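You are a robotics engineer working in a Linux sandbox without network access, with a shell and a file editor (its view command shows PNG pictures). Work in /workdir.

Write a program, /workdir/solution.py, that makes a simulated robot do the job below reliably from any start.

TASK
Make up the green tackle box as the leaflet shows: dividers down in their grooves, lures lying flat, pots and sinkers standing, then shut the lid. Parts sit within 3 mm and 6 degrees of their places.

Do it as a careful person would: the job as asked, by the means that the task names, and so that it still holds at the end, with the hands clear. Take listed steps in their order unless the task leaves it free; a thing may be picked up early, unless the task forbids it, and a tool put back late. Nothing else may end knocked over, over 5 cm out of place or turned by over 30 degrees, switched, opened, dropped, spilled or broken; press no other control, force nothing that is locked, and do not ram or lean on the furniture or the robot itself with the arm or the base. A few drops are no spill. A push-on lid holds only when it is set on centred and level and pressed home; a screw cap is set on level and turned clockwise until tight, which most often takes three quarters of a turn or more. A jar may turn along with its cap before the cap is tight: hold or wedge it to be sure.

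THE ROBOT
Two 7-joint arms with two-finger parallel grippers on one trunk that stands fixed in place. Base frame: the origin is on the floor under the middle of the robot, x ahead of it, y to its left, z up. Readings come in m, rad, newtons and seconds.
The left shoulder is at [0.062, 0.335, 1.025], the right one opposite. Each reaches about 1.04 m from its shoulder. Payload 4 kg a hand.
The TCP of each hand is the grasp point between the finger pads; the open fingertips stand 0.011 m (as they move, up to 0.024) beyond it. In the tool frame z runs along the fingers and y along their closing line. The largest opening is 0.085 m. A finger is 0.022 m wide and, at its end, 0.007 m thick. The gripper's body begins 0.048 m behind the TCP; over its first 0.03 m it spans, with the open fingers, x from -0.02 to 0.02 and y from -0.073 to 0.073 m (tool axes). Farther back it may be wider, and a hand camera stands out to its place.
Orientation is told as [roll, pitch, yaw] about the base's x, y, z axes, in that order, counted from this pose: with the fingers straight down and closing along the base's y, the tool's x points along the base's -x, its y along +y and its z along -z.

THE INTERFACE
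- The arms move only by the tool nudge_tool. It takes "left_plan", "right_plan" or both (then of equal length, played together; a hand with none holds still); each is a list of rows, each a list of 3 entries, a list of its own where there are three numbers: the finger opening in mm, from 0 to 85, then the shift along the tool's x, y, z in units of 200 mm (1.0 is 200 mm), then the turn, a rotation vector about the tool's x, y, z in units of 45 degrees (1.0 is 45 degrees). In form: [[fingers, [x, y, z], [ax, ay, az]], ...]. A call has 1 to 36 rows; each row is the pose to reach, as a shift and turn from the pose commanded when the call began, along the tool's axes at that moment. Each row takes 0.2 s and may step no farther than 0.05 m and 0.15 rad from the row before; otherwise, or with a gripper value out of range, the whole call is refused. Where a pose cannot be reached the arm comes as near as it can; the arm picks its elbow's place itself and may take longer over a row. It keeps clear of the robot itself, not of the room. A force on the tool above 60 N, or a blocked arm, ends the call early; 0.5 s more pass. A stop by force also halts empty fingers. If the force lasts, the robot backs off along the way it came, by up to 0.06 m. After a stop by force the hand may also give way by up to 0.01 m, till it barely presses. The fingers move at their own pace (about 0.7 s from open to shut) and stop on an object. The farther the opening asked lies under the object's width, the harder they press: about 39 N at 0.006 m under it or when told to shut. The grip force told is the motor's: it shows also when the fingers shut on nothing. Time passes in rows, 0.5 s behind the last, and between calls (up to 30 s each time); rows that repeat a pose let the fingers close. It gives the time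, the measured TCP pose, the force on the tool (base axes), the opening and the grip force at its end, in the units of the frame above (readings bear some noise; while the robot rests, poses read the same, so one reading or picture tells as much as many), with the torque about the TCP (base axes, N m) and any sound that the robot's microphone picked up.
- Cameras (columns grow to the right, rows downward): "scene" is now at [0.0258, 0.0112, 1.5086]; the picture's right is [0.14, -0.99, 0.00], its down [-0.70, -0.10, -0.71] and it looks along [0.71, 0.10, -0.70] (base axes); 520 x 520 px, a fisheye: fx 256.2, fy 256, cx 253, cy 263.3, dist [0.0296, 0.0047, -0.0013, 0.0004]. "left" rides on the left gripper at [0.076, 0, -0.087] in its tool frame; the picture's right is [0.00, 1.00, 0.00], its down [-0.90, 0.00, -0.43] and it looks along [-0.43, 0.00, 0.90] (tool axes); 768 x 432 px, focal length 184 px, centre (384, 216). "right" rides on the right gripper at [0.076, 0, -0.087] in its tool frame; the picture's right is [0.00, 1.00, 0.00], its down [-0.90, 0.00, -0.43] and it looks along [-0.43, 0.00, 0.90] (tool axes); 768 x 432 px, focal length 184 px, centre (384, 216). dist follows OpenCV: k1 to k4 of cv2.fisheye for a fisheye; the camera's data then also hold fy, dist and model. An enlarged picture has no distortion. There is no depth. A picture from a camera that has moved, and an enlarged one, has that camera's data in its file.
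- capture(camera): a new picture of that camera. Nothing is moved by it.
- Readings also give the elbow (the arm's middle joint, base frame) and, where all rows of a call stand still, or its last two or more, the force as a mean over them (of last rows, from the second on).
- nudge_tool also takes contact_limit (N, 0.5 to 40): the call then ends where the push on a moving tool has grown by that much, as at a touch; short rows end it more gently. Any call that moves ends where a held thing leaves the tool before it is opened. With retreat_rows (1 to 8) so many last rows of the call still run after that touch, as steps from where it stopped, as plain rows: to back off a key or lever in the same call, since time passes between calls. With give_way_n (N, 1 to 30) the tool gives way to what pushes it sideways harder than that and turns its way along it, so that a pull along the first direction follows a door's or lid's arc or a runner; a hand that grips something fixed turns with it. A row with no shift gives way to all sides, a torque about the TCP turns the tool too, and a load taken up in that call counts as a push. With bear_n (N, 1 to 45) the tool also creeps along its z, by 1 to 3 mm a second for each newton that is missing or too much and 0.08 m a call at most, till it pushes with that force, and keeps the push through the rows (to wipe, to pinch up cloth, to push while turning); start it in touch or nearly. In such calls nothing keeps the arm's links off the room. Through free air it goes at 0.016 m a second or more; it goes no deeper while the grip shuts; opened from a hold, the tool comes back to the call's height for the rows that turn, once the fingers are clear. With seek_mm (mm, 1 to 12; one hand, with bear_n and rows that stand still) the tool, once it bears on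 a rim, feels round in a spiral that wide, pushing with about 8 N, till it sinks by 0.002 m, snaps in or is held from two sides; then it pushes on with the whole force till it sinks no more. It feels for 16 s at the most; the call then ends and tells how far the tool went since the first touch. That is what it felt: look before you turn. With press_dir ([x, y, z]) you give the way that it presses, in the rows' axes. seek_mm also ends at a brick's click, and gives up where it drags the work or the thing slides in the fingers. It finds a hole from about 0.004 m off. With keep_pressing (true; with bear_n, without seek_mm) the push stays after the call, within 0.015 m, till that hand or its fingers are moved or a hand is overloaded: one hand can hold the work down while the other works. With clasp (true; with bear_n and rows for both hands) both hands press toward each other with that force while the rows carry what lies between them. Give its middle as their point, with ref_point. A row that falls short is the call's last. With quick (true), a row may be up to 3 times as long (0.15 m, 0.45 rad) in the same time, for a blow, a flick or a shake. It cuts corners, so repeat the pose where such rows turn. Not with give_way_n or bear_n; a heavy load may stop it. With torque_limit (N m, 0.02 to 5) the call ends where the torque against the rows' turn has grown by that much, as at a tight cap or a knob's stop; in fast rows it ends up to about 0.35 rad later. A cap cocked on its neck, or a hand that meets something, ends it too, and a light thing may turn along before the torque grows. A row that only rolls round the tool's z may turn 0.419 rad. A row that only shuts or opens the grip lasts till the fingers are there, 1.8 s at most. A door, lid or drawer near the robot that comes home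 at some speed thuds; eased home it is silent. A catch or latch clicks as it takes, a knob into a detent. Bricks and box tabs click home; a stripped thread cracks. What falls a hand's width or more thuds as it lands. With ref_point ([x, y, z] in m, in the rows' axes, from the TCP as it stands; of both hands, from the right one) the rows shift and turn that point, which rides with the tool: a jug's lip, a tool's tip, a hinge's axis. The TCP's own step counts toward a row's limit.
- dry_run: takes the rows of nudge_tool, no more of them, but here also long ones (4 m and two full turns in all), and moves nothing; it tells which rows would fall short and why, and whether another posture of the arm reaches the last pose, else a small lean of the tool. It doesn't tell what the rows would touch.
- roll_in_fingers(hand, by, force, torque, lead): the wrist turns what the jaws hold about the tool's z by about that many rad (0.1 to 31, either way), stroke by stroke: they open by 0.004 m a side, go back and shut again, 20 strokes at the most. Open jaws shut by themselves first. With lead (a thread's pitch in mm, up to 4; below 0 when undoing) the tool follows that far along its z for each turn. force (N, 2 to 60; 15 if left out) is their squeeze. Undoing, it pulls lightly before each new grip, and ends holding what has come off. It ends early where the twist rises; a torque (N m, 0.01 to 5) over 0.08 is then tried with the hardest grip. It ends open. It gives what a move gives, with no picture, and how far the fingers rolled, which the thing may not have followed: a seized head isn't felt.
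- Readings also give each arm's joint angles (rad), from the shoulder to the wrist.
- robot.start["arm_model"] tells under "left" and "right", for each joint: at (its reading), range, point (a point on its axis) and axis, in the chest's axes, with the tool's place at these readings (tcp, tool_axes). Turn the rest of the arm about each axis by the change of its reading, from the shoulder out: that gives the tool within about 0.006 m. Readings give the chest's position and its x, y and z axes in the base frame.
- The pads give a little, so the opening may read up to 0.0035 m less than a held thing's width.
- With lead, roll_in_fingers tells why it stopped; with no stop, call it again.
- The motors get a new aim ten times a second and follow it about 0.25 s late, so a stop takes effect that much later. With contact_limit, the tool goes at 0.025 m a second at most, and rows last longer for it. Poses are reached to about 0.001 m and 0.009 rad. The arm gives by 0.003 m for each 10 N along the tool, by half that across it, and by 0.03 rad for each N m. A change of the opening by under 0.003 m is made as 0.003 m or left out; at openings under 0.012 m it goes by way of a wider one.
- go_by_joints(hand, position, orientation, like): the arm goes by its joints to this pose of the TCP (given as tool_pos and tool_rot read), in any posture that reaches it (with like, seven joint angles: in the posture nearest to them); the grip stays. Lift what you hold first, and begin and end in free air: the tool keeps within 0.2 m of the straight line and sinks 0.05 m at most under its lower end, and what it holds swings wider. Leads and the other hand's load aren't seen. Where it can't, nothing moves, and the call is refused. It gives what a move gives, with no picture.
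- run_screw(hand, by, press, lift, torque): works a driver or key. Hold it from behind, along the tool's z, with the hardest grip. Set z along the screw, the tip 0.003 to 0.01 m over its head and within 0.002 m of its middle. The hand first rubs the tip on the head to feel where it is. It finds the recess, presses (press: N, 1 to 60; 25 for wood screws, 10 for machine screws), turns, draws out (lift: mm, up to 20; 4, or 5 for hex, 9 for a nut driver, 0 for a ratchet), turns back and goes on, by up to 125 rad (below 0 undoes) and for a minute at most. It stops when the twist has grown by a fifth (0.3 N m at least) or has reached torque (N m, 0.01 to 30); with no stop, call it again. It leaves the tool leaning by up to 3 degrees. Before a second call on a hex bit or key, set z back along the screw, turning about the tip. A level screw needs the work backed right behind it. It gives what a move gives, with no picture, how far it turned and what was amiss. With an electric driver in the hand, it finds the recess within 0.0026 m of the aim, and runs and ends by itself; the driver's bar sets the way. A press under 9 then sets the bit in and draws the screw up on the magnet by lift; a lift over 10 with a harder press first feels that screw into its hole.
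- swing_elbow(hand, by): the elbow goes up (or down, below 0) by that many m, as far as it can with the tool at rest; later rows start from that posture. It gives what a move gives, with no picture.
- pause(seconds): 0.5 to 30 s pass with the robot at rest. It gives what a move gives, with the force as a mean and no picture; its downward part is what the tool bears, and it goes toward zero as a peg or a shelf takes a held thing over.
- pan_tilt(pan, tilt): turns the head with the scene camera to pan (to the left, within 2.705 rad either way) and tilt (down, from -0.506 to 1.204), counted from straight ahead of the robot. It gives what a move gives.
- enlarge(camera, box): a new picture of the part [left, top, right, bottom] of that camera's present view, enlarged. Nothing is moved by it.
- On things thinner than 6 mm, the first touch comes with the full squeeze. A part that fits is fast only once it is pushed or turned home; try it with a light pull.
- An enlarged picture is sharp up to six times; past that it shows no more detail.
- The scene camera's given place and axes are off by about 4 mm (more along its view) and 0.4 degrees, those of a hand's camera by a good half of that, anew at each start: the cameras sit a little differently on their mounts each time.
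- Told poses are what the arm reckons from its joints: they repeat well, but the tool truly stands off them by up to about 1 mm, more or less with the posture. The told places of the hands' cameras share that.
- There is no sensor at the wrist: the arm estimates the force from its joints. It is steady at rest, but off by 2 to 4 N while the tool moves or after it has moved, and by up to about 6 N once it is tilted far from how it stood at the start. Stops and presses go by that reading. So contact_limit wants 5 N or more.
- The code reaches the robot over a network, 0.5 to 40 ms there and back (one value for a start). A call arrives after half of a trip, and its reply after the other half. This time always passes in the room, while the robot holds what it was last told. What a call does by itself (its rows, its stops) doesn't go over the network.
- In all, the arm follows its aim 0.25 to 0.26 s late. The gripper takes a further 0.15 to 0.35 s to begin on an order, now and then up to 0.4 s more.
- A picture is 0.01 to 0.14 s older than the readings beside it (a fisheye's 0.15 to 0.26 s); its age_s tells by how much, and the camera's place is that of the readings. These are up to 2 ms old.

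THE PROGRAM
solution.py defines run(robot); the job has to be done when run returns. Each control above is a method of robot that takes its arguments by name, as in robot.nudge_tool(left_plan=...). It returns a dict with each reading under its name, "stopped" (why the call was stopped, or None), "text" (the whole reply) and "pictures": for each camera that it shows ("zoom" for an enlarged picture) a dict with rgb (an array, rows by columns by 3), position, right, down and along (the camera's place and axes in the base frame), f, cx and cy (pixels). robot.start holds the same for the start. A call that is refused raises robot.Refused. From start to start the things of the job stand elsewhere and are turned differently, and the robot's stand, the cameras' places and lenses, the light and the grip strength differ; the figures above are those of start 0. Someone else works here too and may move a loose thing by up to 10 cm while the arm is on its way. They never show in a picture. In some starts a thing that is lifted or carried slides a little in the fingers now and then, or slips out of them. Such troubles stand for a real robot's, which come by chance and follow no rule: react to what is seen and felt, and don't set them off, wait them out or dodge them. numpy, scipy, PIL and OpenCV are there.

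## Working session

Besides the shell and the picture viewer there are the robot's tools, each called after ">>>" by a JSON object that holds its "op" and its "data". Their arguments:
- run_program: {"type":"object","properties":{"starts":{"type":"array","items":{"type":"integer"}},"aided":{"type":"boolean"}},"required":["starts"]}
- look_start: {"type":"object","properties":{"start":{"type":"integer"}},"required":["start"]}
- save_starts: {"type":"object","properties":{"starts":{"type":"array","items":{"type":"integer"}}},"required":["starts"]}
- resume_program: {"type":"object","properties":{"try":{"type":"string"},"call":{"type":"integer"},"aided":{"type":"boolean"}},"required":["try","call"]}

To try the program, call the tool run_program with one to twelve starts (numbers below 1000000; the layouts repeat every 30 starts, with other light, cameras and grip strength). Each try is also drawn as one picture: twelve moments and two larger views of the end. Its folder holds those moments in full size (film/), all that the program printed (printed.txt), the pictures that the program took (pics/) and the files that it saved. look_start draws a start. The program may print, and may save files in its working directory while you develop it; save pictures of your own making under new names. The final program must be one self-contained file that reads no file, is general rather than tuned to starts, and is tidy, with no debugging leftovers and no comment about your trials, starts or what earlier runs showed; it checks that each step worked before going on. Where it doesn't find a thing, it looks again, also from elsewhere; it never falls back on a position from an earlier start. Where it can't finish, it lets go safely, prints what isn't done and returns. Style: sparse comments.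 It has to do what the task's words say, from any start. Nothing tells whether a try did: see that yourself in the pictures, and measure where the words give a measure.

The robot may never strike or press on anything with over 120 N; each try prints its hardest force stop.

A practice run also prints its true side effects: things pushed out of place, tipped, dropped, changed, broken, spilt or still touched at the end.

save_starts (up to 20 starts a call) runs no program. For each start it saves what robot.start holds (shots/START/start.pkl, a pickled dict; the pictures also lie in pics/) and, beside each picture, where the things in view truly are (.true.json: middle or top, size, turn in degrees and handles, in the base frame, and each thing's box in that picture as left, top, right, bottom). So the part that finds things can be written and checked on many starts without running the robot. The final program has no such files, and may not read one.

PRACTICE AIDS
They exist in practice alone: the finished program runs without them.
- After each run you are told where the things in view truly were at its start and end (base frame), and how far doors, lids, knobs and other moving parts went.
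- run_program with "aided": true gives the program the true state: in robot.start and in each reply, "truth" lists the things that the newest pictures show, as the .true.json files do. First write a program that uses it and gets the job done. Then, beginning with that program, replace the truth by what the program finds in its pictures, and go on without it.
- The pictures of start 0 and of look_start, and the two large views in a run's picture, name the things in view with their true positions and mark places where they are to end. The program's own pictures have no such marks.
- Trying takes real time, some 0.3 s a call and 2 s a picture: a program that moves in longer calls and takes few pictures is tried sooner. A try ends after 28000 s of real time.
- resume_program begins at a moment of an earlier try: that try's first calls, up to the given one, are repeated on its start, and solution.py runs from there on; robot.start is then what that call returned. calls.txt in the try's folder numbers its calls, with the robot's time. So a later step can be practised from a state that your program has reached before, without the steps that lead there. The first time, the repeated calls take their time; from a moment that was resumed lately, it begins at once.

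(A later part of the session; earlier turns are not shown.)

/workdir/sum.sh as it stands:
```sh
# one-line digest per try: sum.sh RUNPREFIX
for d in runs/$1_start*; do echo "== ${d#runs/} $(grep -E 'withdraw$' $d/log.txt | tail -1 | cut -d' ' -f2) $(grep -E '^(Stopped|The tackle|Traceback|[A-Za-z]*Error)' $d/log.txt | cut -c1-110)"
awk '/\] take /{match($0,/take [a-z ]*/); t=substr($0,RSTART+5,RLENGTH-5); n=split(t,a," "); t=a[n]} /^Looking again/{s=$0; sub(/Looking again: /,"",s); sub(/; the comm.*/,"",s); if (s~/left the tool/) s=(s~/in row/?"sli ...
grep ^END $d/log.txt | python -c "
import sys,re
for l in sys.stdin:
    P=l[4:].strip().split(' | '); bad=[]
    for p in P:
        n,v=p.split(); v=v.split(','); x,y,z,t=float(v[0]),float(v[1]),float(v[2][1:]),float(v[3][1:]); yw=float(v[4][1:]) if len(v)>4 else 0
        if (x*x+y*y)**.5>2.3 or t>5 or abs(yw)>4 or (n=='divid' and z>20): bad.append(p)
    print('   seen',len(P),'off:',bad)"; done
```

>>> {"op": "run_program", "data": {"starts": [209,211,205,212,213,214,215,216,217,218,219,220], "aided": true}}

```text
start 209: the program ran to its end; ended at 1890 s after 1392 calls; force stops 0; side effects: none; picture: runs/059_start209/film.png
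truly, at the start (base frame, m): green tackle box middle [0.64, 0.04, 0.757], turned 96.0 degrees; box divider middle [0.439, 0.453, 0.761], turned -112.0 degrees; box divider middle [0.427, 0.421, 0.761], turned -112.0 degrees; box divider middle [0.414, 0.389, 0.761], turned -112.0 degrees; box divider middle [0.402, 0.358, 0.761], turned -112.0 degrees; box divider middle [0.389, 0.326, 0.761], turned -112.0 degrees; box divider middle [0.376, 0.295, 0.761], turned -112.0 degrees; green minnow lure middle [0.494, 0.18, 0.748], turned -95.0 degrees; white popper lure middle [0.568, 0.38, 0.748], turned 41.0 degrees; orange crank lure middle [0.518, 0.305, 0.748], turned -33.0 degrees; yellow shot pot middle [0.503, -0.11, 0.753], turned 137.0 degrees; blue swivel pot middle [0.378, -0.232, 0.753], turned -24.0 degrees; red bead pot middle [0.521, -0.228, 0.753], turned 90.0 degrees; bell sinker middle [0.483, -0.049, 0.753], turned -165.0 degrees; bell sinker middle [0.377, 0.147, 0.753], turned 167.0 degrees; bell sinker middle [0.381, -0.008, 0.753], turned 5.0 degrees
truly, at the end (base frame, m): green tackle box middle [0.639, 0.042, 0.757], turned 96.0 degrees; box divider middle [0.613, 0.014, 0.759], turned -84.0 degrees; box divider middle [0.601, 0.11, 0.759], turned -84.0 degrees; box divider middle [0.599, 0.134, 0.759], turned -84.0 degrees; box divider middle [0.666, 0.069, 0.759], turned -84.0 degrees; box divider middle [0.674, -0.003, 0.759], turned 97.0 degrees; box divider middle [0.679, -0.05, 0.759], turned 96.0 degrees; green minnow lure middle [0.619, -0.033, 0.752], turned 98.0 degrees; white popper lure middle [0.66, 0.116, 0.752], turned -84.0 degrees; orange crank lure middle [0.67, 0.033, 0.752], turned -83.0 degrees; yellow shot pot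 middle [0.611, 0.04, 0.757], turned 4.0 degrees; blue swivel pot middle [0.604, 0.086, 0.757], turned 19.0 degrees; red bead pot middle [0.677, -0.027, 0.757], turned 143.0 degrees; bell sinker middle [0.601, 0.123, 0.757], turned 83.0 degrees; bell sinker middle [0.678, -0.063, 0.757], turned 149.0 degrees; bell sinker middle [0.598, 0.147, 0.757], turned -115.0 degrees
solution.py:151: RuntimeWarning: divide by zero encountered in divide
  return depths(eye, points - eye, blocks) < 1 - 1.5 * MM / np.linalg.norm(points - eye, axis=1)

start 211: the program ran to its end; ended at 1983 s after 909 calls; force stops 0; side effects: none; picture: runs/059_start211/film.png
truly, at the start (base frame, m): green tackle box middle [0.587, 0.086, 0.757], turned -86.0 degrees; box divider middle [0.401, 0.455, 0.761], turned -73.0 degrees; box divider middle [0.411, 0.422, 0.761], turned -73.0 degrees; box divider middle [0.421, 0.39, 0.761], turned -73.0 degrees; box divider middle [0.432, 0.357, 0.761], turned -73.0 degrees; box divider middle [0.442, 0.325, 0.761], turned -73.0 degrees; box divider middle [0.452, 0.293, 0.761], turned -73.0 degrees; green minnow lure middle [0.439, 0.173, 0.748], turned 144.0 degrees; white popper lure middle [0.625, 0.279, 0.748], turned 89.0 degrees; orange crank lure middle [0.605, 0.481, 0.748], turned 121.0 degrees; yellow shot pot middle [0.764, -0.03, 0.753], turned 116.0 degrees; blue swivel pot middle [0.626, -0.321, 0.753], turned 155.0 degrees; red bead pot middle [0.698, 0.079, 0.753], turned -2.0 degrees; bell sinker middle [0.445, 0.09, 0.753], turned -84.0 degrees; bell sinker middle [0.627, -0.261, 0.753], turned -31.0 degrees; bell sinker middle [0.626, -0.074, 0.753], turned -127.0 degrees
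truly, at the end (base frame, m): green tackle box middle [0.534, 0.086, 0.757], turned -86.0 degrees; box divider middle [0.502, 0.132, 0.759], turned -86.0 degrees; box divider middle [0.506, 0.06, 0.759], turned -86.0 degrees; box divider middle [0.499, 0.18, 0.759], turned -86.0 degrees; box divider middle [0.508, -0.161, 0.755], turned 90.0 degrees; box divider middle [0.57, 0.016, 0.759], turned 94.0 degrees; box divider middle [0.563, 0.112, 0.759], turned 94.0 degrees; green minnow lure middle [0.56, 0.159, 0.752], turned 88.0 degrees; white popper lure middle [0.512, 0.011, 0.752], turned 93.0 degrees; orange crank lure middle [0.503, 0.095, 0.752], turned 92.0 degrees; yellow shot pot middle [0.563, 0.089, 0.757], turned 96.0 degrees; blue swivel pot middle [0.567, 0.039, 0.757], turned 156.0 degrees; red bead pot middle [0.698, 0.079, 0.753], turned -2.0 degrees; bell sinker middle [0.574, 0.004, 0.757], turned -49.0 degrees; bell sinker middle [0.575, -0.02, 0.757], turned 64.0 degrees; bell sinker middle [0.497, 0.193, 0.757], turned -138.0 degrees

start 205: the program ran to its end; ended at 1375 s after 1060 calls; force stops 0; side effects: none; picture: runs/059_start205/film.png
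truly, at the start (base frame, m): green tackle box middle [0.363, 0.109, 0.757], turned -16.0 degrees; box divider middle [0.343, 0.431, 0.761], turned -105.0 degrees; box divider middle [0.334, 0.399, 0.761], turned -105.0 degrees; box divider middle [0.325, 0.366, 0.761], turned -105.0 degrees; box divider middle [0.316, 0.333, 0.761], turned -105.0 degrees; box divider middle [0.307, 0.3, 0.761], turned -105.0 degrees; box divider middle [0.299, 0.267, 0.761], turned -105.0 degrees; green minnow lure middle [0.475, 0.294, 0.748], turned -111.0 degrees; white popper lure middle [0.554, 0.139, 0.748], turned -101.0 degrees; orange crank lure middle [0.55, 0.296, 0.748], turned 48.0 degrees; yellow shot pot middle [0.439, -0.054, 0.753], turned -139.0 degrees; blue swivel pot middle [0.533, -0.001, 0.753], turned -140.0 degrees; red bead pot middle [0.323, -0.264, 0.753], turned -132.0 degrees; bell sinker middle [0.313, -0.025, 0.753], turned -118.0 degrees; bell sinker middle [0.428, -0.272, 0.753], turned 0.0 degrees; bell sinker middle [0.444, -0.108, 0.753], turned -91.0 degrees
truly, at the end (base frame, m): green tackle box middle [0.385, 0.07, 0.757], turned -16.0 degrees; box divider middle [0.37, 0.106, 0.759], turned 165.0 degrees; box divider middle [0.462, 0.079, 0.759], turned 164.0 degrees; box divider middle [0.485, 0.073, 0.759], turned 164.0 degrees; box divider middle [0.284, 0.068, 0.759], turned 165.0 degrees; box divider middle [0.33, 0.056, 0.759], turned 164.0 degrees; box divider middle [0.4, 0.036, 0.759], turned 164.0 degrees; green minnow lure middle [0.323, 0.118, 0.752], turned 164.0 degrees; white popper lure middle [0.446, 0.021, 0.752], turned -17.0 degrees; orange crank lure middle [0.364, 0.045, 0.752], turned -16.0 degrees; yellow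 shot pot middle [0.393, 0.1, 0.757], turned 161.0 degrees; blue swivel pot middle [0.438, 0.086, 0.757], turned -167.0 degrees; red bead pot middle [0.308, 0.061, 0.757], turned 167.0 degrees; bell sinker middle [0.272, 0.072, 0.757], turned -73.0 degrees; bell sinker middle [0.498, 0.069, 0.757], turned 61.0 degrees; bell sinker middle [0.474, 0.076, 0.757], turned 135.0 degrees

start 212: the program ran to its end; ended at 914 s after 705 calls; force stops 0; side effects: none; picture: runs/059_start212/film.png
truly, at the start (base frame, m): green tackle box middle [0.656, 0.035, 0.757], turned 32.0 degrees; box divider middle [0.463, 0.284, 0.761], turned -88.0 degrees; box divider middle [0.464, 0.25, 0.761], turned -88.0 degrees; box divider middle [0.465, 0.216, 0.761], turned -88.0 degrees; box divider middle [0.466, 0.182, 0.761], turned -88.0 degrees; box divider middle [0.468, 0.148, 0.761], turned -88.0 degrees; box divider middle [0.469, 0.114, 0.761], turned -88.0 degrees; green minnow lure middle [0.581, 0.288, 0.748], turned -71.0 degrees; white popper lure middle [0.668, 0.398, 0.748], turned -78.0 degrees; orange crank lure middle [0.514, 0.379, 0.748], turned 11.0 degrees; yellow shot pot middle [0.729, -0.177, 0.753], turned -101.0 degrees; blue swivel pot middle [0.599, -0.144, 0.753], turned -121.0 degrees; red bead pot middle [0.738, -0.372, 0.753], turned 35.0 degrees; bell sinker middle [0.537, -0.193, 0.753], turned -71.0 degrees; bell sinker middle [0.492, -0.187, 0.753], turned -102.0 degrees; bell sinker middle [0.765, -0.326, 0.753], turned 90.0 degrees
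truly, at the end (base frame, m): green tackle box middle [0.613, 0.034, 0.757], turned 32.0 degrees; box divider middle [0.679, 0.11, 0.759], turned -148.0 degrees; box divider middle [0.658, 0.097, 0.759], turned -148.0 degrees; box divider middle [0.577, 0.047, 0.759], turned -148.0 degrees; box divider middle [0.547, -0.041, 0.759], turned 32.0 degrees; box divider middle [0.587, -0.016, 0.759], turned 31.0 degrees; box divider middle [0.649, 0.022, 0.759], turned 32.0 degrees; green minnow lure middle [0.536, 0.021, 0.752], turned -149.0 degrees; white popper lure middle [0.689, 0.048, 0.752], turned -149.0 degrees; orange crank lure middle [0.619, 0.004, 0.752], turned 30.0 degrees; yellow shot pot middle [0.598, 0.059, 0.757], turned -50.0 degrees; blue swivel pot middle [0.639, 0.085, 0.757], turned -73.0 degrees; red bead pot middle [0.566, -0.029, 0.757], turned -17.0 degrees; bell sinker middle [0.689, 0.117, 0.757], turned -26.0 degrees; bell sinker middle [0.668, 0.105, 0.757], turned -73.0 degrees; bell sinker middle [0.535, -0.048, 0.757], turned -157.0 degrees

start 213: the program ran to its end; ended at 842 s after 614 calls; force stops 0; side effects: none; picture: runs/059_start213/film.png
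truly, at the start (base frame, m): green tackle box middle [0.482, -0.056, 0.757], turned -129.0 degrees; box divider middle [0.465, 0.375, 0.761], turned -83.0 degrees; box divider middle [0.469, 0.342, 0.761], turned -83.0 degrees; box divider middle [0.474, 0.308, 0.761], turned -83.0 degrees; box divider middle [0.478, 0.274, 0.761], turned -83.0 degrees; box divider middle [0.482, 0.24, 0.761], turned -83.0 degrees; box divider middle [0.487, 0.207, 0.761], turned -83.0 degrees; green minnow lure middle [0.577, 0.25, 0.748], turned -151.0 degrees; white popper lure middle [0.379, 0.167, 0.748], turned -179.0 degrees; orange crank lure middle [0.388, 0.404, 0.748], turned 93.0 degrees; yellow shot pot middle [0.662, -0.032, 0.753], turned -57.0 degrees; blue swivel pot middle [0.532, -0.29, 0.753], turned 88.0 degrees; red bead pot middle [0.433, -0.307, 0.753], turned -26.0 degrees; bell sinker middle [0.437, -0.248, 0.753], turned -145.0 degrees; bell sinker middle [0.645, 0.016, 0.753], turned 54.0 degrees; bell sinker middle [0.635, -0.25, 0.753], turned -33.0 degrees
truly, at the end (base frame, m): green tackle box middle [0.481, -0.057, 0.757], turned -129.0 degrees; box divider middle [0.443, -0.057, 0.759], turned -129.0 degrees; box divider middle [0.489, -0.001, 0.759], turned -129.0 degrees; box divider middle [0.519, 0.037, 0.759], turned -129.0 degrees; box divider middle [0.444, -0.15, 0.759], turned 51.0 degrees; box divider middle [0.519, -0.056, 0.759], turned 51.0 degrees; box divider middle [0.459, -0.131, 0.759], turned 51.0 degrees; green minnow lure middle [0.549, -0.019, 0.752], turned -129.0 degrees; white popper lure middle [0.412, -0.095, 0.752], turned 51.0 degrees; orange crank lure middle [0.465, -0.03, 0.752], turned 49.0 degrees; yellow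 shot pot middle [0.503, -0.076, 0.757], turned 70.0 degrees; blue swivel pot middle [0.473, -0.112, 0.757], turned -164.0 degrees; red bead pot middle [0.504, 0.018, 0.757], turned 52.0 degrees; bell sinker middle [0.436, -0.159, 0.757], turned 86.0 degrees; bell sinker middle [0.526, 0.046, 0.757], turned -163.0 degrees; bell sinker middle [0.452, -0.141, 0.757], turned 102.0 degrees

start 214: the program ran to its end; ended at 1174 s after 940 calls; force stops 0; side effects: none; picture: runs/059_start214/film.png
truly, at the start (base frame, m): green tackle box middle [0.381, 0.008, 0.757], turned -71.0 degrees; box divider middle [0.372, 0.383, 0.761], turned -90.0 degrees; box divider middle [0.372, 0.349, 0.761], turned -90.0 degrees; box divider middle [0.372, 0.315, 0.761], turned -90.0 degrees; box divider middle [0.372, 0.281, 0.761], turned -90.0 degrees; box divider middle [0.372, 0.247, 0.761], turned -90.0 degrees; box divider middle [0.372, 0.213, 0.761], turned -90.0 degrees; green minnow lure middle [0.435, 0.231, 0.748], turned 102.0 degrees; white popper lure middle [0.295, 0.34, 0.748], turned 53.0 degrees; orange crank lure middle [0.525, 0.023, 0.748], turned 113.0 degrees; yellow shot pot middle [0.358, -0.381, 0.753], turned -92.0 degrees; blue swivel pot middle [0.542, 0.151, 0.753], turned -153.0 degrees; red bead pot middle [0.634, -0.101, 0.753], turned -64.0 degrees; bell sinker middle [0.54, -0.168, 0.753], turned 93.0 degrees; bell sinker middle [0.44, -0.379, 0.753], turned 111.0 degrees; bell sinker middle [0.473, -0.299, 0.753], turned 154.0 degrees
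truly, at the end (base frame, m): green tackle box middle [0.381, -0.035, 0.757], turned -71.0 degrees; box divider middle [0.361, -0.068, 0.759], turned -71.0 degrees; box divider middle [0.321, 0.046, 0.759], turned -71.0 degrees; box divider middle [0.44, -0.116, 0.759], turned 109.0 degrees; box divider middle [0.336, 0.0, 0.759], turned -71.0 degrees; box divider middle [0.432, -0.093, 0.759], turned 109.0 degrees; box divider middle [0.401, -0.003, 0.759], turned 109.0 degrees; green minnow lure middle [0.385, 0.042, 0.752], turned -72.0 degrees; white popper lure middle [0.376, -0.112, 0.752], turned 105.0 degrees; orange crank lure middle [0.35, -0.034, 0.752], turned 109.0 degrees; yellow shot pot middle [0.409, -0.025, 0.757], turned 13.0 degrees; blue swivel pot middle [0.424, -0.071, 0.757], turned -160.0 degrees; red bead pot middle [0.33, 0.023, 0.757], turned 4.0 degrees; bell sinker middle [0.435, -0.105, 0.757], turned 98.0 degrees; bell sinker middle [0.317, 0.058, 0.757], turned -37.0 degrees; bell sinker middle [0.445, -0.128, 0.757], turned 167.0 degrees

start 215: the program ran to its end; ended at 954 s after 758 calls; force stops 0; side effects: none; picture: runs/059_start215/film.png
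truly, at the start (base frame, m): green tackle box middle [0.507, 0.006, 0.757], turned -7.0 degrees; box divider middle [0.38, 0.426, 0.761], turned -71.0 degrees; box divider middle [0.391, 0.394, 0.761], turned -71.0 degrees; box divider middle [0.402, 0.361, 0.761], turned -71.0 degrees; box divider middle [0.413, 0.329, 0.761], turned -71.0 degrees; box divider middle [0.424, 0.297, 0.761], turned -71.0 degrees; box divider middle [0.435, 0.265, 0.761], turned -71.0 degrees; green minnow lure middle [0.6, 0.218, 0.748], turned 173.0 degrees; white popper lure middle [0.633, 0.329, 0.748], turned -37.0 degrees; orange crank lure middle [0.544, 0.261, 0.748], turned 2.0 degrees; yellow shot pot middle [0.352, -0.223, 0.753], turned 70.0 degrees; blue swivel pot middle [0.447, -0.24, 0.753], turned -115.0 degrees; red bead pot middle [0.458, -0.158, 0.753], turned -8.0 degrees; bell sinker middle [0.465, -0.113, 0.753], turned 170.0 degrees; bell sinker middle [0.435, -0.322, 0.753], turned -124.0 degrees; bell sinker middle [0.359, -0.15, 0.753], turned 1.0 degrees
truly, at the end (base frame, m): green tackle box middle [0.507, 0.006, 0.757], turned -7.0 degrees; box divider middle [0.528, -0.026, 0.759], turned 173.0 degrees; box divider middle [0.456, -0.018, 0.759], turned 173.0 degrees; box divider middle [0.408, -0.013, 0.759], turned 173.0 degrees; box divider middle [0.606, 0.023, 0.759], turned 173.0 degrees; box divider middle [0.582, 0.027, 0.759], turned 173.0 degrees; box divider middle [0.487, 0.038, 0.759], turned 173.0 degrees; green minnow lure middle [0.439, 0.043, 0.752], turned 173.0 degrees; white popper lure middle [0.576, -0.032, 0.752], turned -7.0 degrees; orange crank lure middle [0.492, -0.022, 0.752], turned -7.0 degrees; yellow shot pot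 middle [0.51, 0.035, 0.757], turned 51.0 degrees; blue swivel pot middle [0.558, 0.03, 0.757], turned -93.0 degrees; red bead pot middle [0.432, -0.015, 0.757], turned -59.0 degrees; bell sinker middle [0.617, 0.021, 0.757], turned 52.0 degrees; bell sinker middle [0.396, -0.011, 0.757], turned 163.0 degrees; bell sinker middle [0.593, 0.023, 0.757], turned 44.0 degrees

start 216: the program ran to its end; ended at 1267 s after 870 calls; force stops 0; side effects: none; picture: runs/059_start216/film.png
truly, at the start (base frame, m): green tackle box middle [0.444, -0.05, 0.757], turned -174.0 degrees; box divider middle [0.32, 0.363, 0.761], turned -91.0 degrees; box divider middle [0.319, 0.329, 0.761], turned -91.0 degrees; box divider middle [0.319, 0.295, 0.761], turned -91.0 degrees; box divider middle [0.318, 0.261, 0.761], turned -91.0 degrees; box divider middle [0.317, 0.227, 0.761], turned -91.0 degrees; box divider middle [0.317, 0.193, 0.761], turned -91.0 degrees; green minnow lure middle [0.412, 0.143, 0.748], turned -132.0 degrees; white popper lure middle [0.491, 0.332, 0.748], turned 38.0 degrees; orange crank lure middle [0.48, 0.145, 0.748], turned -94.0 degrees; yellow shot pot middle [0.624, -0.162, 0.753], turned 148.0 degrees; blue swivel pot middle [0.258, -0.006, 0.753], turned 141.0 degrees; red bead pot middle [0.369, -0.249, 0.753], turned -30.0 degrees; bell sinker middle [0.557, -0.346, 0.753], turned -21.0 degrees; bell sinker middle [0.335, -0.17, 0.753], turned -174.0 degrees; bell sinker middle [0.491, -0.151, 0.753], turned 30.0 degrees
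truly, at the end (base frame, m): green tackle box middle [0.423, -0.01, 0.757], turned -173.0 degrees; box divider middle [0.515, 0.031, 0.759], turned -173.0 degrees; box divider middle [0.396, 0.017, 0.759], turned -173.0 degrees; box divider middle [0.467, 0.025, 0.759], turned -174.0 degrees; box divider middle [0.331, -0.051, 0.759], turned 7.0 degrees; box divider middle [0.355, -0.048, 0.759], turned 7.0 degrees; box divider middle [0.45, -0.037, 0.759], turned 7.0 degrees; green minnow lure middle [0.497, -0.03, 0.752], turned -173.0 degrees; white popper lure middle [0.349, 0.011, 0.752], turned -172.0 degrees; orange crank lure middle [0.432, 0.021, 0.752], turned -174.0 degrees; yellow shot pot middle [0.427, -0.039, 0.757], turned 99.0 degrees; blue swivel pot middle [0.379, -0.044, 0.757], turned 175.0 degrees; red bead pot middle [0.492, 0.028, 0.757], turned 49.0 degrees; bell sinker middle [0.343, -0.049, 0.757], turned 162.0 degrees; bell sinker middle [0.527, 0.033, 0.757], turned 84.0 degrees; bell sinker middle [0.319, -0.051, 0.757], turned 106.0 degrees

start 217: the program ran to its end; ended at 737 s after 568 calls; force stops 0; side effects: none; picture: runs/059_start217/film.png
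truly, at the start (base frame, m): green tackle box middle [0.619, -0.059, 0.757], turned -106.0 degrees; box divider middle [0.464, 0.26, 0.761], turned -94.0 degrees; box divider middle [0.462, 0.226, 0.761], turned -94.0 degrees; box divider middle [0.459, 0.192, 0.761], turned -94.0 degrees; box divider middle [0.457, 0.158, 0.761], turned -94.0 degrees; box divider middle [0.454, 0.124, 0.761], turned -94.0 degrees; box divider middle [0.452, 0.09, 0.761], turned -94.0 degrees; green minnow lure middle [0.667, 0.185, 0.748], turned 84.0 degrees; white popper lure middle [0.626, 0.4, 0.748], turned 38.0 degrees; orange crank lure middle [0.549, 0.193, 0.748], turned 120.0 degrees; yellow shot pot middle [0.702, -0.24, 0.753], turned -62.0 degrees; blue swivel pot middle [0.559, -0.296, 0.753], turned -166.0 degrees; red bead pot middle [0.74, -0.332, 0.753], turned -134.0 degrees; bell sinker middle [0.457, -0.276, 0.753], turned -63.0 degrees; bell sinker middle [0.396, 0.048, 0.753], turned -31.0 degrees; bell sinker middle [0.396, -0.312, 0.753], turned -13.0 degrees
truly, at the end (base frame, m): green tackle box middle [0.619, -0.059, 0.757], turned -106.0 degrees; box divider middle [0.583, -0.074, 0.759], turned -106.0 degrees; box divider middle [0.603, -0.005, 0.759], turned -106.0 degrees; box divider middle [0.617, 0.042, 0.759], turned -106.0 degrees; box divider middle [0.621, -0.159, 0.759], turned 74.0 degrees; box divider middle [0.627, -0.136, 0.759], turned 74.0 degrees; box divider middle [0.654, -0.044, 0.759], turned 74.0 degrees; green minnow lure middle [0.667, 0.003, 0.752], turned 73.0 degrees; white popper lure middle [0.57, -0.119, 0.752], turned 73.0 degrees; orange crank lure middle [0.593, -0.041, 0.752], turned 73.0 degrees; yellow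 shot pot middle [0.647, -0.068, 0.757], turned -114.0 degrees; blue swivel pot middle [0.633, -0.114, 0.757], turned -124.0 degrees; red bead pot middle [0.611, 0.018, 0.757], turned -142.0 degrees; bell sinker middle [0.617, -0.17, 0.757], turned 109.0 degrees; bell sinker middle [0.623, -0.146, 0.757], turned -2.0 degrees; bell sinker middle [0.62, 0.054, 0.757], turned 8.0 degrees

start 218: the program ran to its end; ended at 908 s after 683 calls; force stops 0; side effects: none; picture: runs/059_start218/film.png
truly, at the start (base frame, m): green tackle box middle [0.48, 0.077, 0.757], turned 5.0 degrees; box divider middle [0.425, 0.478, 0.761], turned -97.0 degrees; box divider middle [0.421, 0.444, 0.761], turned -97.0 degrees; box divider middle [0.417, 0.41, 0.761], turned -97.0 degrees; box divider middle [0.413, 0.376, 0.761], turned -97.0 degrees; box divider middle [0.408, 0.343, 0.761], turned -97.0 degrees; box divider middle [0.404, 0.309, 0.761], turned -97.0 degrees; green minnow lure middle [0.55, 0.243, 0.748], turned 43.0 degrees; white popper lure middle [0.632, 0.293, 0.748], turned 107.0 degrees; orange crank lure middle [0.607, 0.406, 0.748], turned -71.0 degrees; yellow shot pot middle [0.464, -0.343, 0.753], turned 29.0 degrees; blue swivel pot middle [0.466, -0.094, 0.753], turned 102.0 degrees; red bead pot middle [0.698, -0.028, 0.753], turned -116.0 degrees; bell sinker middle [0.451, -0.288, 0.753], turned -51.0 degrees; bell sinker middle [0.352, -0.151, 0.753], turned -22.0 degrees; bell sinker middle [0.518, -0.243, 0.753], turned 117.0 degrees
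truly, at the end (base frame, m): green tackle box middle [0.48, 0.076, 0.757], turned 4.0 degrees; box divider middle [0.454, 0.104, 0.759], turned -176.0 degrees; box divider middle [0.55, 0.11, 0.759], turned -176.0 degrees; box divider middle [0.574, 0.112, 0.759], turned -176.0 degrees; box divider middle [0.387, 0.039, 0.759], turned -176.0 degrees; box divider middle [0.434, 0.042, 0.759], turned -176.0 degrees; box divider middle [0.506, 0.049, 0.759], turned -176.0 degrees; green minnow lure middle [0.406, 0.101, 0.752], turned -176.0 degrees; white popper lure middle [0.555, 0.052, 0.752], turned 3.0 degrees; orange crank lure middle [0.471, 0.046, 0.752], turned 5.0 degrees; yellow shot pot middle [0.478, 0.106, 0.757], turned 121.0 degrees; blue swivel pot middle [0.526, 0.109, 0.757], turned 104.0 degrees; red bead pot middle [0.412, 0.042, 0.757], turned -105.0 degrees; bell sinker middle [0.375, 0.039, 0.757], turned -95.0 degrees; bell sinker middle [0.586, 0.113, 0.757], turned 36.0 degrees; bell sinker middle [0.562, 0.112, 0.757], turned -154.0 degrees

start 219: the program ran to its end; ended at 2411 s after 851 calls; force stops 0; side effects: none; picture: runs/059_start219/film.png
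truly, at the start (base frame, m): green tackle box middle [0.575, 0.029, 0.757], turned -90.0 degrees; box divider middle [0.408, 0.436, 0.761], turned -80.0 degrees; box divider middle [0.414, 0.403, 0.761], turned -80.0 degrees; box divider middle [0.42, 0.369, 0.761], turned -80.0 degrees; box divider middle [0.426, 0.336, 0.761], turned -80.0 degrees; box divider middle [0.432, 0.302, 0.761], turned -80.0 degrees; box divider middle [0.438, 0.269, 0.761], turned -80.0 degrees; green minnow lure middle [0.576, 0.495, 0.748], turned 66.0 degrees; white popper lure middle [0.542, 0.401, 0.748], turned 142.0 degrees; orange crank lure middle [0.635, 0.229, 0.748], turned -82.0 degrees; yellow shot pot middle [0.462, 0.045, 0.753], turned 35.0 degrees; blue swivel pot middle [0.503, -0.163, 0.753], turned 29.0 degrees; red bead pot middle [0.474, -0.302, 0.753], turned -140.0 degrees; bell sinker middle [0.46, -0.022, 0.753], turned 89.0 degrees; bell sinker middle [0.575, -0.156, 0.753], turned 149.0 degrees; bell sinker middle [0.554, -0.334, 0.753], turned 72.0 degrees
truly, at the end (base frame, m): green tackle box middle [0.576, 0.03, 0.757], turned -90.0 degrees; box divider middle [0.408, 0.436, 0.761], turned -80.0 degrees; box divider middle [0.414, 0.403, 0.761], turned -80.0 degrees; box divider middle [0.42, 0.369, 0.761], turned -80.0 degrees; box divider middle [0.426, 0.336, 0.761], turned -80.0 degrees; box divider middle [0.603, -0.055, 0.745], turned -1.0 degrees; box divider middle [0.605, 0.053, 0.759], turned 90.0 degrees; green minnow lure middle [0.576, 0.495, 0.748], turned 66.0 degrees; white popper lure middle [0.542, 0.401, 0.748], turned 142.0 degrees; orange crank lure middle [0.635, 0.229, 0.748], turned -82.0 degrees; yellow shot pot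 middle [0.462, 0.045, 0.753], turned 35.0 degrees; blue swivel pot middle [0.503, -0.163, 0.753], turned 29.0 degrees; red bead pot middle [0.474, -0.302, 0.753], turned -140.0 degrees; bell sinker middle [0.46, -0.022, 0.753], turned 89.0 degrees; bell sinker middle [0.575, -0.156, 0.753], turned 149.0 degrees; bell sinker middle [0.554, -0.334, 0.753], turned 72.0 degrees

start 220: the program ran to its end; ended at 2426 s after 1549 calls; force stops 0; side effects: none; picture: runs/059_start220/film.png
truly, at the start (base frame, m): green tackle box middle [0.432, 0.087, 0.757], turned -49.0 degrees; box divider middle [0.39, 0.43, 0.761], turned -97.0 degrees; box divider middle [0.386, 0.396, 0.761], turned -97.0 degrees; box divider middle [0.381, 0.363, 0.761], turned -97.0 degrees; box divider middle [0.377, 0.329, 0.761], turned -97.0 degrees; box divider middle [0.372, 0.295, 0.761], turned -97.0 degrees; box divider middle [0.368, 0.261, 0.761], turned -97.0 degrees; green minnow lure middle [0.406, 0.492, 0.748], turned -152.0 degrees; white popper lure middle [0.54, 0.438, 0.748], turned -20.0 degrees; orange crank lure middle [0.52, 0.288, 0.748], turned 1.0 degrees; yellow shot pot middle [0.41, -0.114, 0.753], turned -138.0 degrees; blue swivel pot middle [0.344, -0.365, 0.753], turned -68.0 degrees; red bead pot middle [0.601, -0.18, 0.753], turned -7.0 degrees; bell sinker middle [0.552, -0.117, 0.753], turned 149.0 degrees; bell sinker middle [0.34, -0.255, 0.753], turned 99.0 degrees; bell sinker middle [0.522, -0.238, 0.753], turned -59.0 degrees
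truly, at the end (base frame, m): green tackle box middle [0.432, 0.086, 0.757], turned -49.0 degrees; box divider middle [0.439, 0.124, 0.759], turned 131.0 degrees; box divider middle [0.501, 0.051, 0.759], turned 131.0 degrees; box divider middle [0.347, 0.139, 0.759], turned -49.0 degrees; box divider middle [0.517, 0.034, 0.759], turned 131.0 degrees; box divider middle [0.426, 0.049, 0.759], turned 131.0 degrees; box divider middle [0.379, 0.104, 0.759], turned 131.0 degrees; green minnow lure middle [0.407, 0.16, 0.751], turned 130.0 degrees; white popper lure middle [0.457, 0.013, 0.752], turned 132.0 degrees; orange crank lure middle [0.401, 0.076, 0.752], turned -49.0 degrees; yellow shot pot middle [0.455, 0.106, 0.757], turned -102.0 degrees; blue swivel pot middle [0.485, 0.069, 0.757], turned 40.0 degrees; red bead pot middle [0.361, 0.122, 0.757], turned 67.0 degrees; bell sinker middle [0.509, 0.043, 0.757], turned -106.0 degrees; bell sinker middle [0.481, -0.15, 0.747], turned -61.0 degrees; bell sinker middle [0.526, 0.024, 0.757], turned -41.0 degrees
```

```bash
cd /workdir; sh sum.sh 059
```

```text
== 059_start205 1372s] The tackle box is made up and shut.
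no free way for the arm; no free way for the arm; no free way for the arm; no free way for the arm; no free way for the arm; no free way for the arm; the divider isn't where it was; the divider isn't where it was; slip popper; 

   seen 15 off: []
== 059_start209 1887s] The tackle box is made up and shut.
SWINGSLIP divider; slip minnow; the green minnow isn't where it was; the green minnow isn't where it was; the arm falls short; slip sinker; 

   seen 15 off: []
== 059_start211 1980s] Stopped: too many tries to look. Not done: divider, green minnow, red bead pot, sinker, sinker, shutting the l
something is in the fingers' way; 

   seen 15 off: ['divid 149,-72,z15,t0', 'minno 1,1,z12,t3,y-6', 'bead 90,193,z13,t0', 'sinke 1,5,z17,t0', 'sinke -0,4,z17,t0']
== 059_start212 911s] The tackle box is made up and shut.

   seen 15 off: []
== 059_start213 839s] The tackle box is made up and shut.

   seen 15 off: []
== 059_start214 1171s] The tackle box is made up and shut.
the yellow shot pot isn't where it was; 

   seen 15 off: []
== 059_start215 950s] The tackle box is made up and shut.

   seen 15 off: ['sinke -1,-3,z17,t0']
== 059_start216 1265s] The tackle box is made up and shut.
SWINGSLIP popper; SWINGSLIP popper; 

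   seen 15 off: ['poppe -1,0,z12,t172,y1']
== 059_start217 735s] The tackle box is made up and shut.

   seen 15 off: []
== 059_start218 905s] The tackle box is made up and shut.
the orange crank isn't where it was; 

   seen 15 off: []
== 059_start219 2403s] Stopped: dev time limit. Not done: divider, divider, divider, divider, divider, orange crank, white popper, gr
SWINGSLIP divider; 

   seen 15 off: ['divid -311,-137,z21,t0', 'divid -278,-131,z21,t0', 'divid -244,-125,z21,t0', 'divid -211,-119,z21,t0', 'divid -11,-3,z5,t90', 'minno -393,-27,z8,t3,y-24', 'poppe -443,-3,z8,t3,y52', 'crank -187,89,z8,t3,y8', 'shot -16,-143,z13,t0', 'swive 145,-103,z13,t0', 'bead 404,-74,z13,t0', 'sinke -33,-146,z13,t0', 'sinke 77,-31,z13,t0', 'sinke 255,-53,z13,t0']
== 059_start220 2415s] Stopped: dev time limit. Not done: sinker, shutting the lid.
slip divider; the orange crank isn't where it was; SWINGSLIP sinker; 

   seen 15 off: ['minno -0,0,z11,t25,y-1', 'sinke 102,-147,z7,t101']
```

```bash
cd /workdir; cat lg.sh; W=150 sh lg.sh 059_start211 | tail -90
```

```text
# brief log: lg.sh RUN [from] : drops routine lines
grep -vE "^      (see q0\.[6-9]|roll -?[0-4]\.|stock True missing \[\])|^cal |touch$" runs/$1/log.txt | awk '/^      book/ && !/LOOSE/ {next} {print}' | sed -E 's/@\[[^]]*\]//; s/ +/ /g; s/ p[0-9.]+ w[0-9.]+ o[0-9.]+//' | cut -c1-${W:-170}
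[765 1506s] clear sinker box[85. 34. 15.]
 book 12 [0.8 4.5 0. ] -0.0 q0.87 LOOSE
[765 1506s] take sinker box[85. 34. 15.] right lean0
[769 1524s] inspect
 locate green minnow [-70. 31. 12.] t0 q0.73 err [-1. -1. -0.] t3 4.6s
 locate sinker [85. 34. 15.] t0 q0.87 err [-1. -1. -2.] t0 0.5s
 locate green minnow [-70. 31. 12.] t0 q0.73 err [-1. -1. -0.] t3 5.4s
 locate sinker [109. 33. 15.] t0 q0.86 err [-1. -0. -2.] t0 0.7s
 locate green minnow [-70. 31. 12.] t0 q0.73 err [-1. -1. -0.] t3 4.3s
 locate green minnow [-71. 32. 12.] t0 q0.60 err [ 0. -0. -0.] t3 4.3s
 like0.67 like0.62 like0.72 like0.73 like0.67 like0.60 like0.70 like0.73 book 0 [0.3 0.6 0.2] 0.0 q0.88 
 book 12 [0.7 4.5 0. ] -0.0 q0.87 LOOSE
 book 13 [-0.2 3.7 0. ] -0.0 q0.86 LOOSE
 book 8 [0.8 2.6 0. ] 6.1 q0.60 LOOSE
[789 1580s] clear sinker box[85. 34. 15.]
 book 12 [0.7 4.5 0. ] -0.0 q0.87 LOOSE
[789 1580s] take sinker box[85. 34. 15.] right lean0
[792 1599s] inspect
 locate green minnow [-70. 31. 12.] t0 q0.72 err [-1. -1. -0.] t3 3.0s
 locate sinker [85. 34. 15.] t0 q0.87 err [-1. -0. -2.] t0 0.5s
 locate green minnow [-70. 31. 12.] t0 q0.72 err [-1. -1. -0.] t3 2.7s
 locate sinker [108. 33. 15.] t0 q0.86 err [-1. -0. -2.] t0 0.5s
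 locate green minnow [-70. 31. 12.] t0 q0.72 err [-1. -1. -0.] t3 2.7s
 locate green minnow [-71. 32. 12.] t0 q0.60 err [ 0. -0. -0.] t3 3.2s
 like0.70 like0.61 like0.72 like0.73 like0.71 like0.57 like0.70 like0.74 book 0 [0.2 0.6 0.2] 0.1 q0.87 
 book 12 [0.7 4.5 0. ] -0.0 q0.87 LOOSE
 book 13 [-0.3 3.7 0. ] -0.0 q0.86 LOOSE
 book 8 [0.9 2.5 0. ] 6.1 q0.60 LOOSE
[812 1655s] clear sinker box[85. 34. 15.]
 book 12 [0.7 4.5 0. ] -0.0 q0.87 LOOSE
[812 1655s] take sinker box[85. 34. 15.] right lean0
[815 1672s] inspect
 locate green minnow [-70. 31. 12.] t0 q0.72 err [-1. -1. -0.] t3 3.5s
 locate sinker [85. 34. 15.] t0 q0.87 err [-1. -0. -2.] t0 0.5s
 locate green minnow [-70. 31. 12.] t0 q0.72 err [-1. -1. -0.] t3 4.3s
 locate sinker [109. 33. 15.] t0 q0.85 err [-1. -0. -2.] t0 0.4s
 locate green minnow [-70. 31. 12.] t0 q0.72 err [-1. -1. -0.] t3 3.3s
 locate green minnow [-71. 32. 12.] t0 q0.63 err [ 0. -0. -0.] t3 3.2s
 like0.67 like0.62 like0.73 like0.73 like0.73 like0.59 like0.71 like0.74 book 0 [0.3 0.6 0.5] 0.0 q0.88 
 book 12 [0.6 4.4 0. ] 0.0 q0.87 LOOSE
 book 13 [-0.2 3.6 0. ] 0.0 q0.85 LOOSE
 book 8 [1.3 2.5 0. ] 6.2 q0.63 LOOSE
[835 1731s] clear sinker box[85. 34. 15.]
 book 12 [0.6 4.4 0. ] 0.0 q0.87 LOOSE
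[835 1731s] take sinker box[85. 34. 15.] right lean0
[838 1748s] inspect
 locate green minnow [-70. 31. 12.] t0 q0.72 err [-1. -1. -0.] t3 5.2s
 locate sinker [85. 34. 15.] t0 q0.86 err [-1. -0. -2.] t0 0.6s
 locate green minnow [-70. 31. 12.] t0 q0.72 err [-1. -1. -0.] t3 4.4s
 locate sinker [109. 33. 15.] t0 q0.85 err [-1. -0. -2.] t0 0.5s
 locate green minnow [-70. 31. 12.] t0 q0.72 err [-1. -1. -0.] t3 4.2s
 locate green minnow [-71. 32. 12.] t0 q0.60 err [ 0. -0. -0.] t3 3.5s
 like0.69 like0.63 like0.72 like0.73 like0.69 like0.58 like0.70 like0.76 book 0 [0.2 0.6 0.4] 0.1 q0.87 
 book 12 [0.7 4.5 0. ] 0.0 q0.86 LOOSE
 book 13 [-0.2 3.7 0. ] 0.0 q0.85 LOOSE
 book 8 [1. 2.4 0. ] 6.2 q0.60 LOOSE
[858 1808s] clear sinker box[85. 34. 15.]
 book 12 [0.7 4.5 0. ] 0.0 q0.86 LOOSE
[858 1808s] take sinker box[85. 34. 15.] right lean0
[861 1826s] inspect
 locate green minnow [-70. 31. 12.] t0 q0.72 err [-1. -1. -0.] t3 4.4s
 locate sinker [85. 34. 15.] t0 q0.86 err [-1. -0. -2.] t0 0.6s
 locate green minnow [-70. 31. 12.] t0 q0.72 err [-1. -1. -0.] t3 5.2s
 locate sinker [108. 33. 15.] t0 q0.83 err [-1. -0. -2.] t0 0.6s
 locate green minnow [-70. 31. 12.] t0 q0.72 err [-1. -1. -0.] t3 5.8s
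 locate green minnow [-71. 32. 12.] t0 q0.63 err [ 0. -0. -0.] t3 3.5s
 like0.72 like0.59 like0.69 like0.74 like0.72 like0.57 like0.69 like0.74 book 0 [0.3 0.6 0.4] 0.0 q0.88 
 book 12 [0.6 4.4 0. ] 0.0 q0.86 LOOSE
 book 13 [-0.3 3.6 0. ] 0.0 q0.83 LOOSE
 book 8 [1. 2.8 0. ] 6.2 q0.63 LOOSE
[881 1887s] clear sinker box[85. 34. 15.]
 book 12 [0.6 4.4 0. ] 0.0 q0.86 LOOSE
[881 1887s] take sinker box[85. 34. 15.] right lean0
[884 1905s] inspect
 locate green minnow [-70. 31. 12.] t0 q0.72 err [-1. -1. -0.] t3 3.3s
 locate sinker [85. 34. 15.] t0 q0.87 err [-1. -0. -2.] t0 0.5s
 locate green minnow [-70. 31. 12.] t0 q0.72 err [-1. -1. -0.] t3 3.2s
 locate sinker [109. 33. 15.] t0 q0.85 err [-1. -0. -2.] t0 0.6s
 locate green minnow [-70. 31. 12.] t0 q0.72 err [-1. -1. -0.] t3 3.5s
 locate green minnow [-71. 33. 12.] t0 q0.63 err [ 1. -0. -0.] t3 3.1s
 like0.71 like0.64 like0.70 like0.73 like0.70 like0.60 like0.69 like0.76 book 0 [0.3 0.7 0.3] 0.1 q0.88 
 book 12 [0.7 4.5 0. ] 0.0 q0.87 LOOSE
 book 13 [-0.1 3.8 0. ] 0.0 q0.85 LOOSE
 book 8 [0.9 3. 0. ] 6.1 q0.63 LOOSE
[904 1962s] clear sinker box[85. 34. 15.]
 book 12 [0.7 4.5 0. ] 0.0 q0.87 LOOSE
[904 1962s] take sinker box[85. 34. 15.] right lean0
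Stopped: too many tries to look. Not done: divider, green minnow, red bead pot, sinker, sinker, shutting the lid.
[907 1980s] withdraw
END divid -0,1,z19,t0 | divid 0,-0,z19,t0 | divid -0,1,z19,t0 | divid 149,-72,z15,t0 | divid 0,2,z19,t0 | divid 0,1,z19,t0 | minno 1,1,z12,t3,y-6 | po
```

```bash
cd /workdir; W=150 sh lg.sh 059_start211 | awk '/^\[/ && $2+0>600 {p=1} p' | head -90 | grep -v "locate green"; cat t32.py | head -30
```

```text
[491 633s] survey
[498 636s] inspect
 book 7 [ 3.3 0.7 -0. ] -0.8 q0.65 LOOSE
 book 8 [ 1.7 1.3 -0. ] 6.1 q0.73 LOOSE
 book 9 [0.5 4. 0. ] 0.0 q0.73 LOOSE
 book 10 [1.2 2.1 0. ] -0.0 q0.81 LOOSE
 book 12 [ 1. 4.5 -0. ] -0.0 q0.85 LOOSE
 book 13 [-0.1 3.7 -0. ] -0.0 q0.87 LOOSE
[507 660s] clear yellow shot pot box[ 0. 33. 17.]
[507 660s] shove yellow shot pot box[ 0. 33. 17.] left lean40
 book 9 [1.3 4.5 0. ] 0.0 q0.62 LOOSE
[517 673s] clear yellow shot pot box[ 1. 34. 17.]
[517 673s] shove yellow shot pot box[ 1. 34. 17.] left lean40
 pinch 22.5->27.6 17N [1. 2. 4.]
[534 687s] clear blue swivel pot box[49. 32. 17.]
[534 687s] shove blue swivel pot box[49. 32. 17.] left lean40
 pinch 22.5->27.6 18N [1. 0. 3.]
[551 709s] clear sinker box[85. 34. 15.]
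 book 12 [ 1. 4.5 -0. ] -0.0 q0.85 LOOSE
[551 709s] take sinker box[109. 33. 15.] right lean0
[555 740s] inspect
 locate white popper [ 73. -28. 12.] t0 q0.68 err [-2. -0. 0.] t3 4.6s
 locate sinker [85. 34. 15.] t0 q0.86 err [-1. -1. -2.] t0 0.5s
 locate white popper [ 73. -28. 12.] t0 q0.68 err [-2. -0. 0.] t3 4.0s
 locate sinker [109. 33. 15.] t0 q0.85 err [-1. -0. -2.] t0 0.5s
 locate white popper [ 73. -28. 12.] t0 q0.68 err [-2. -0. 0.] t3 3.8s
 like0.65 like0.63 like0.73 like0.74 like0.64 like0.55 like0.69 like0.73 locate white popper [ 73. -28. 12.] t0 q0.68 err [-2. -0. 0.] t3 4.1s
 locate white popper [ 73. -28. 12.] t0 q0.61 err [-2. -0. 0.] t3 6.0s
 like0.72 like0.64 like0.68 like0.61 like0.66 like0.78 like0.83 like0.73 book 0 [0.3 0.6 0.4] -0.0 q0.88 
 book 12 [1. 4.5 0. ] 0.0 q0.86 LOOSE
 book 13 [-0. 3.8 0. ] 0.0 q0.85 LOOSE
 book 8 [0.9 2.7 0. ] 6.3 q0.60 LOOSE
[586 843s] clear sinker box[85. 34. 15.]
 book 12 [1. 4.5 0. ] 0.0 q0.86 LOOSE
[586 843s] take sinker box[109. 33. 15.] right lean0
[590 886s] inspect
 locate sinker [85. 34. 15.] t0 q0.85 err [-1. -1. -2.] t0 0.5s
 locate sinker [109. 33. 15.] t0 q0.85 err [-1. -0. -2.] t0 0.6s
 like0.70 like0.62 like0.72 like0.76 like0.71 like0.57 like0.70 like0.76 book 0 [0.3 0.6 0.2] -0.0 q0.88 
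 book 12 [1. 4.5 0. ] 0.0 q0.85 LOOSE
 book 13 [0. 3.8 0. ] 0.0 q0.85 LOOSE
 book 8 [1.1 2.8 0. ] 6.2 q0.62 LOOSE
[610 948s] clear sinker box[85. 34. 15.]
 book 12 [1. 4.5 0. ] 0.0 q0.85 LOOSE
[610 948s] take sinker box[109. 33. 15.] right lean0
[613 989s] inspect
 locate sinker [85. 34. 15.] t0 q0.86 err [-1. -1. -2.] t0 0.8s
 locate sinker [109. 33. 15.] t0 q0.85 err [-1. -1. -2.] t0 0.5s
 like0.72 like0.61 like0.70 like0.76 like0.69 like0.59 like0.72 like0.73 book 0 [0.3 0.6 0.2] 0.0 q0.87 
 book 12 [1. 4.5 0. ] -0.0 q0.86 LOOSE
 book 13 [-0. 3.7 0. ] -0.0 q0.85 LOOSE
 book 8 [0.9 2.3 0. ] 6.2 q0.63 LOOSE
[633 1045s] clear sinker box[85. 34. 15.]
 book 12 [1. 4.5 0. ] -0.0 q0.86 LOOSE
[633 1045s] take sinker box[109. 33. 15.] right lean0
[636 1087s] inspect
 locate sinker [109. 33. 15.] t0 q0.86 err [-1. -0. -2.] t0 0.5s
 locate sinker [85. 34. 15.] t0 q0.85 err [-1. -1. -2.] t0 0.5s
 like0.66 like0.61 like0.72 like0.73 like0.67 like0.57 like0.73 like0.72 book 0 [0.2 0.6 0.3] -0.0 q0.87 
 book 13 [0. 3.7 0. ] -0.0 q0.86 LOOSE
 book 12 [1.1 4.6 0. ] -0.0 q0.85 LOOSE
 book 8 [0.9 2.4 0. ] 6.3 q0.58 LOOSE
[656 1149s] clear sinker box[109. 33. 15.]
[656 1149s] shove sinker box[109. 33. 15.] left lean0
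 book 13 [-1.2 3.3 -0. ] 0.0 q0.65 LOOSE
[667 1173s] clear sinker box[108. 33. 15.]
 book 13 [-1.2 3.3 -0. ] 0.0 q0.65 LOOSE
[667 1173s] take divider box[96. 30. 19.] right lean45
 pinch 0.0->2.3 20N [-4. 2. -1.]
[678 1225s] put right lean45
[688 1238s] inspect
 locate sinker [85. 34. 15.] t0 q0.86 err [-1. -0. -2.] t0 0.5s
import pickle,sys,numpy as np
# truth of the box's contents, in its frame, whenever it changes
L=pickle.load(open(f'runs/{sys.argv[1]}/log.pkl','rb')); a,b=map(int,sys.argv[2:4]); last={}; B=None; lastB=None
for e in L:
    if 'pic' not in e or not e.get('truth') or not a<=e['n']<=b: continue
    t=[t for t in e['truth'] if t['name'].endswith('tackle box')]
    if not t: continue
    t=t[0]; c,s=np.cos(np.radians(t['yaw'])),np.sin(np.radians(t['yaw'])); out=[]
    B=np.array([*t['centre'][:2],t['yaw']/500])
    if lastB is None or np.abs(B-lastB).max()>0.0015: out.append(f"BOX {t['centre'][:2]} {t['yaw']}"); lastB=B
    for u in e['truth']:
        if u is t or 'yaw' not in u: continue
        d=(np.array(u['centre'])-t['centre'])*1e3; p=np.array([c*d[0]+s*d[1],-s*d[0]+c*d[1],u['centre'][2]*1e3-740,u.get('tilt',0)/3,((u['yaw']-t['yaw']+90)%180-90)*('lure' in u['name'])])
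        if abs(p[0])>125 or abs(p[1])>62 or p[2]>50: continue
        k=(u['name'],round(p[0]/24*2) if 'sinker' in u['name'] or 'divider' in u['name'] else 0, p[1]>0)
        if k not in last or np.abs(last[k]-p).max()>1.9:
            if not('divider' in u['name'] and u['tilt']<2 and p[2]<20): out.append(f"{u['name'].split()[1][:5]} {p[0]:.0f},{p[1]:.0f},z{p[2]:.0f} t{u['tilt']} y{p[4]:.0f}")
            last[k]=p
    if out: print(e['n'],e['by'][:2],' | '.join(out))
```

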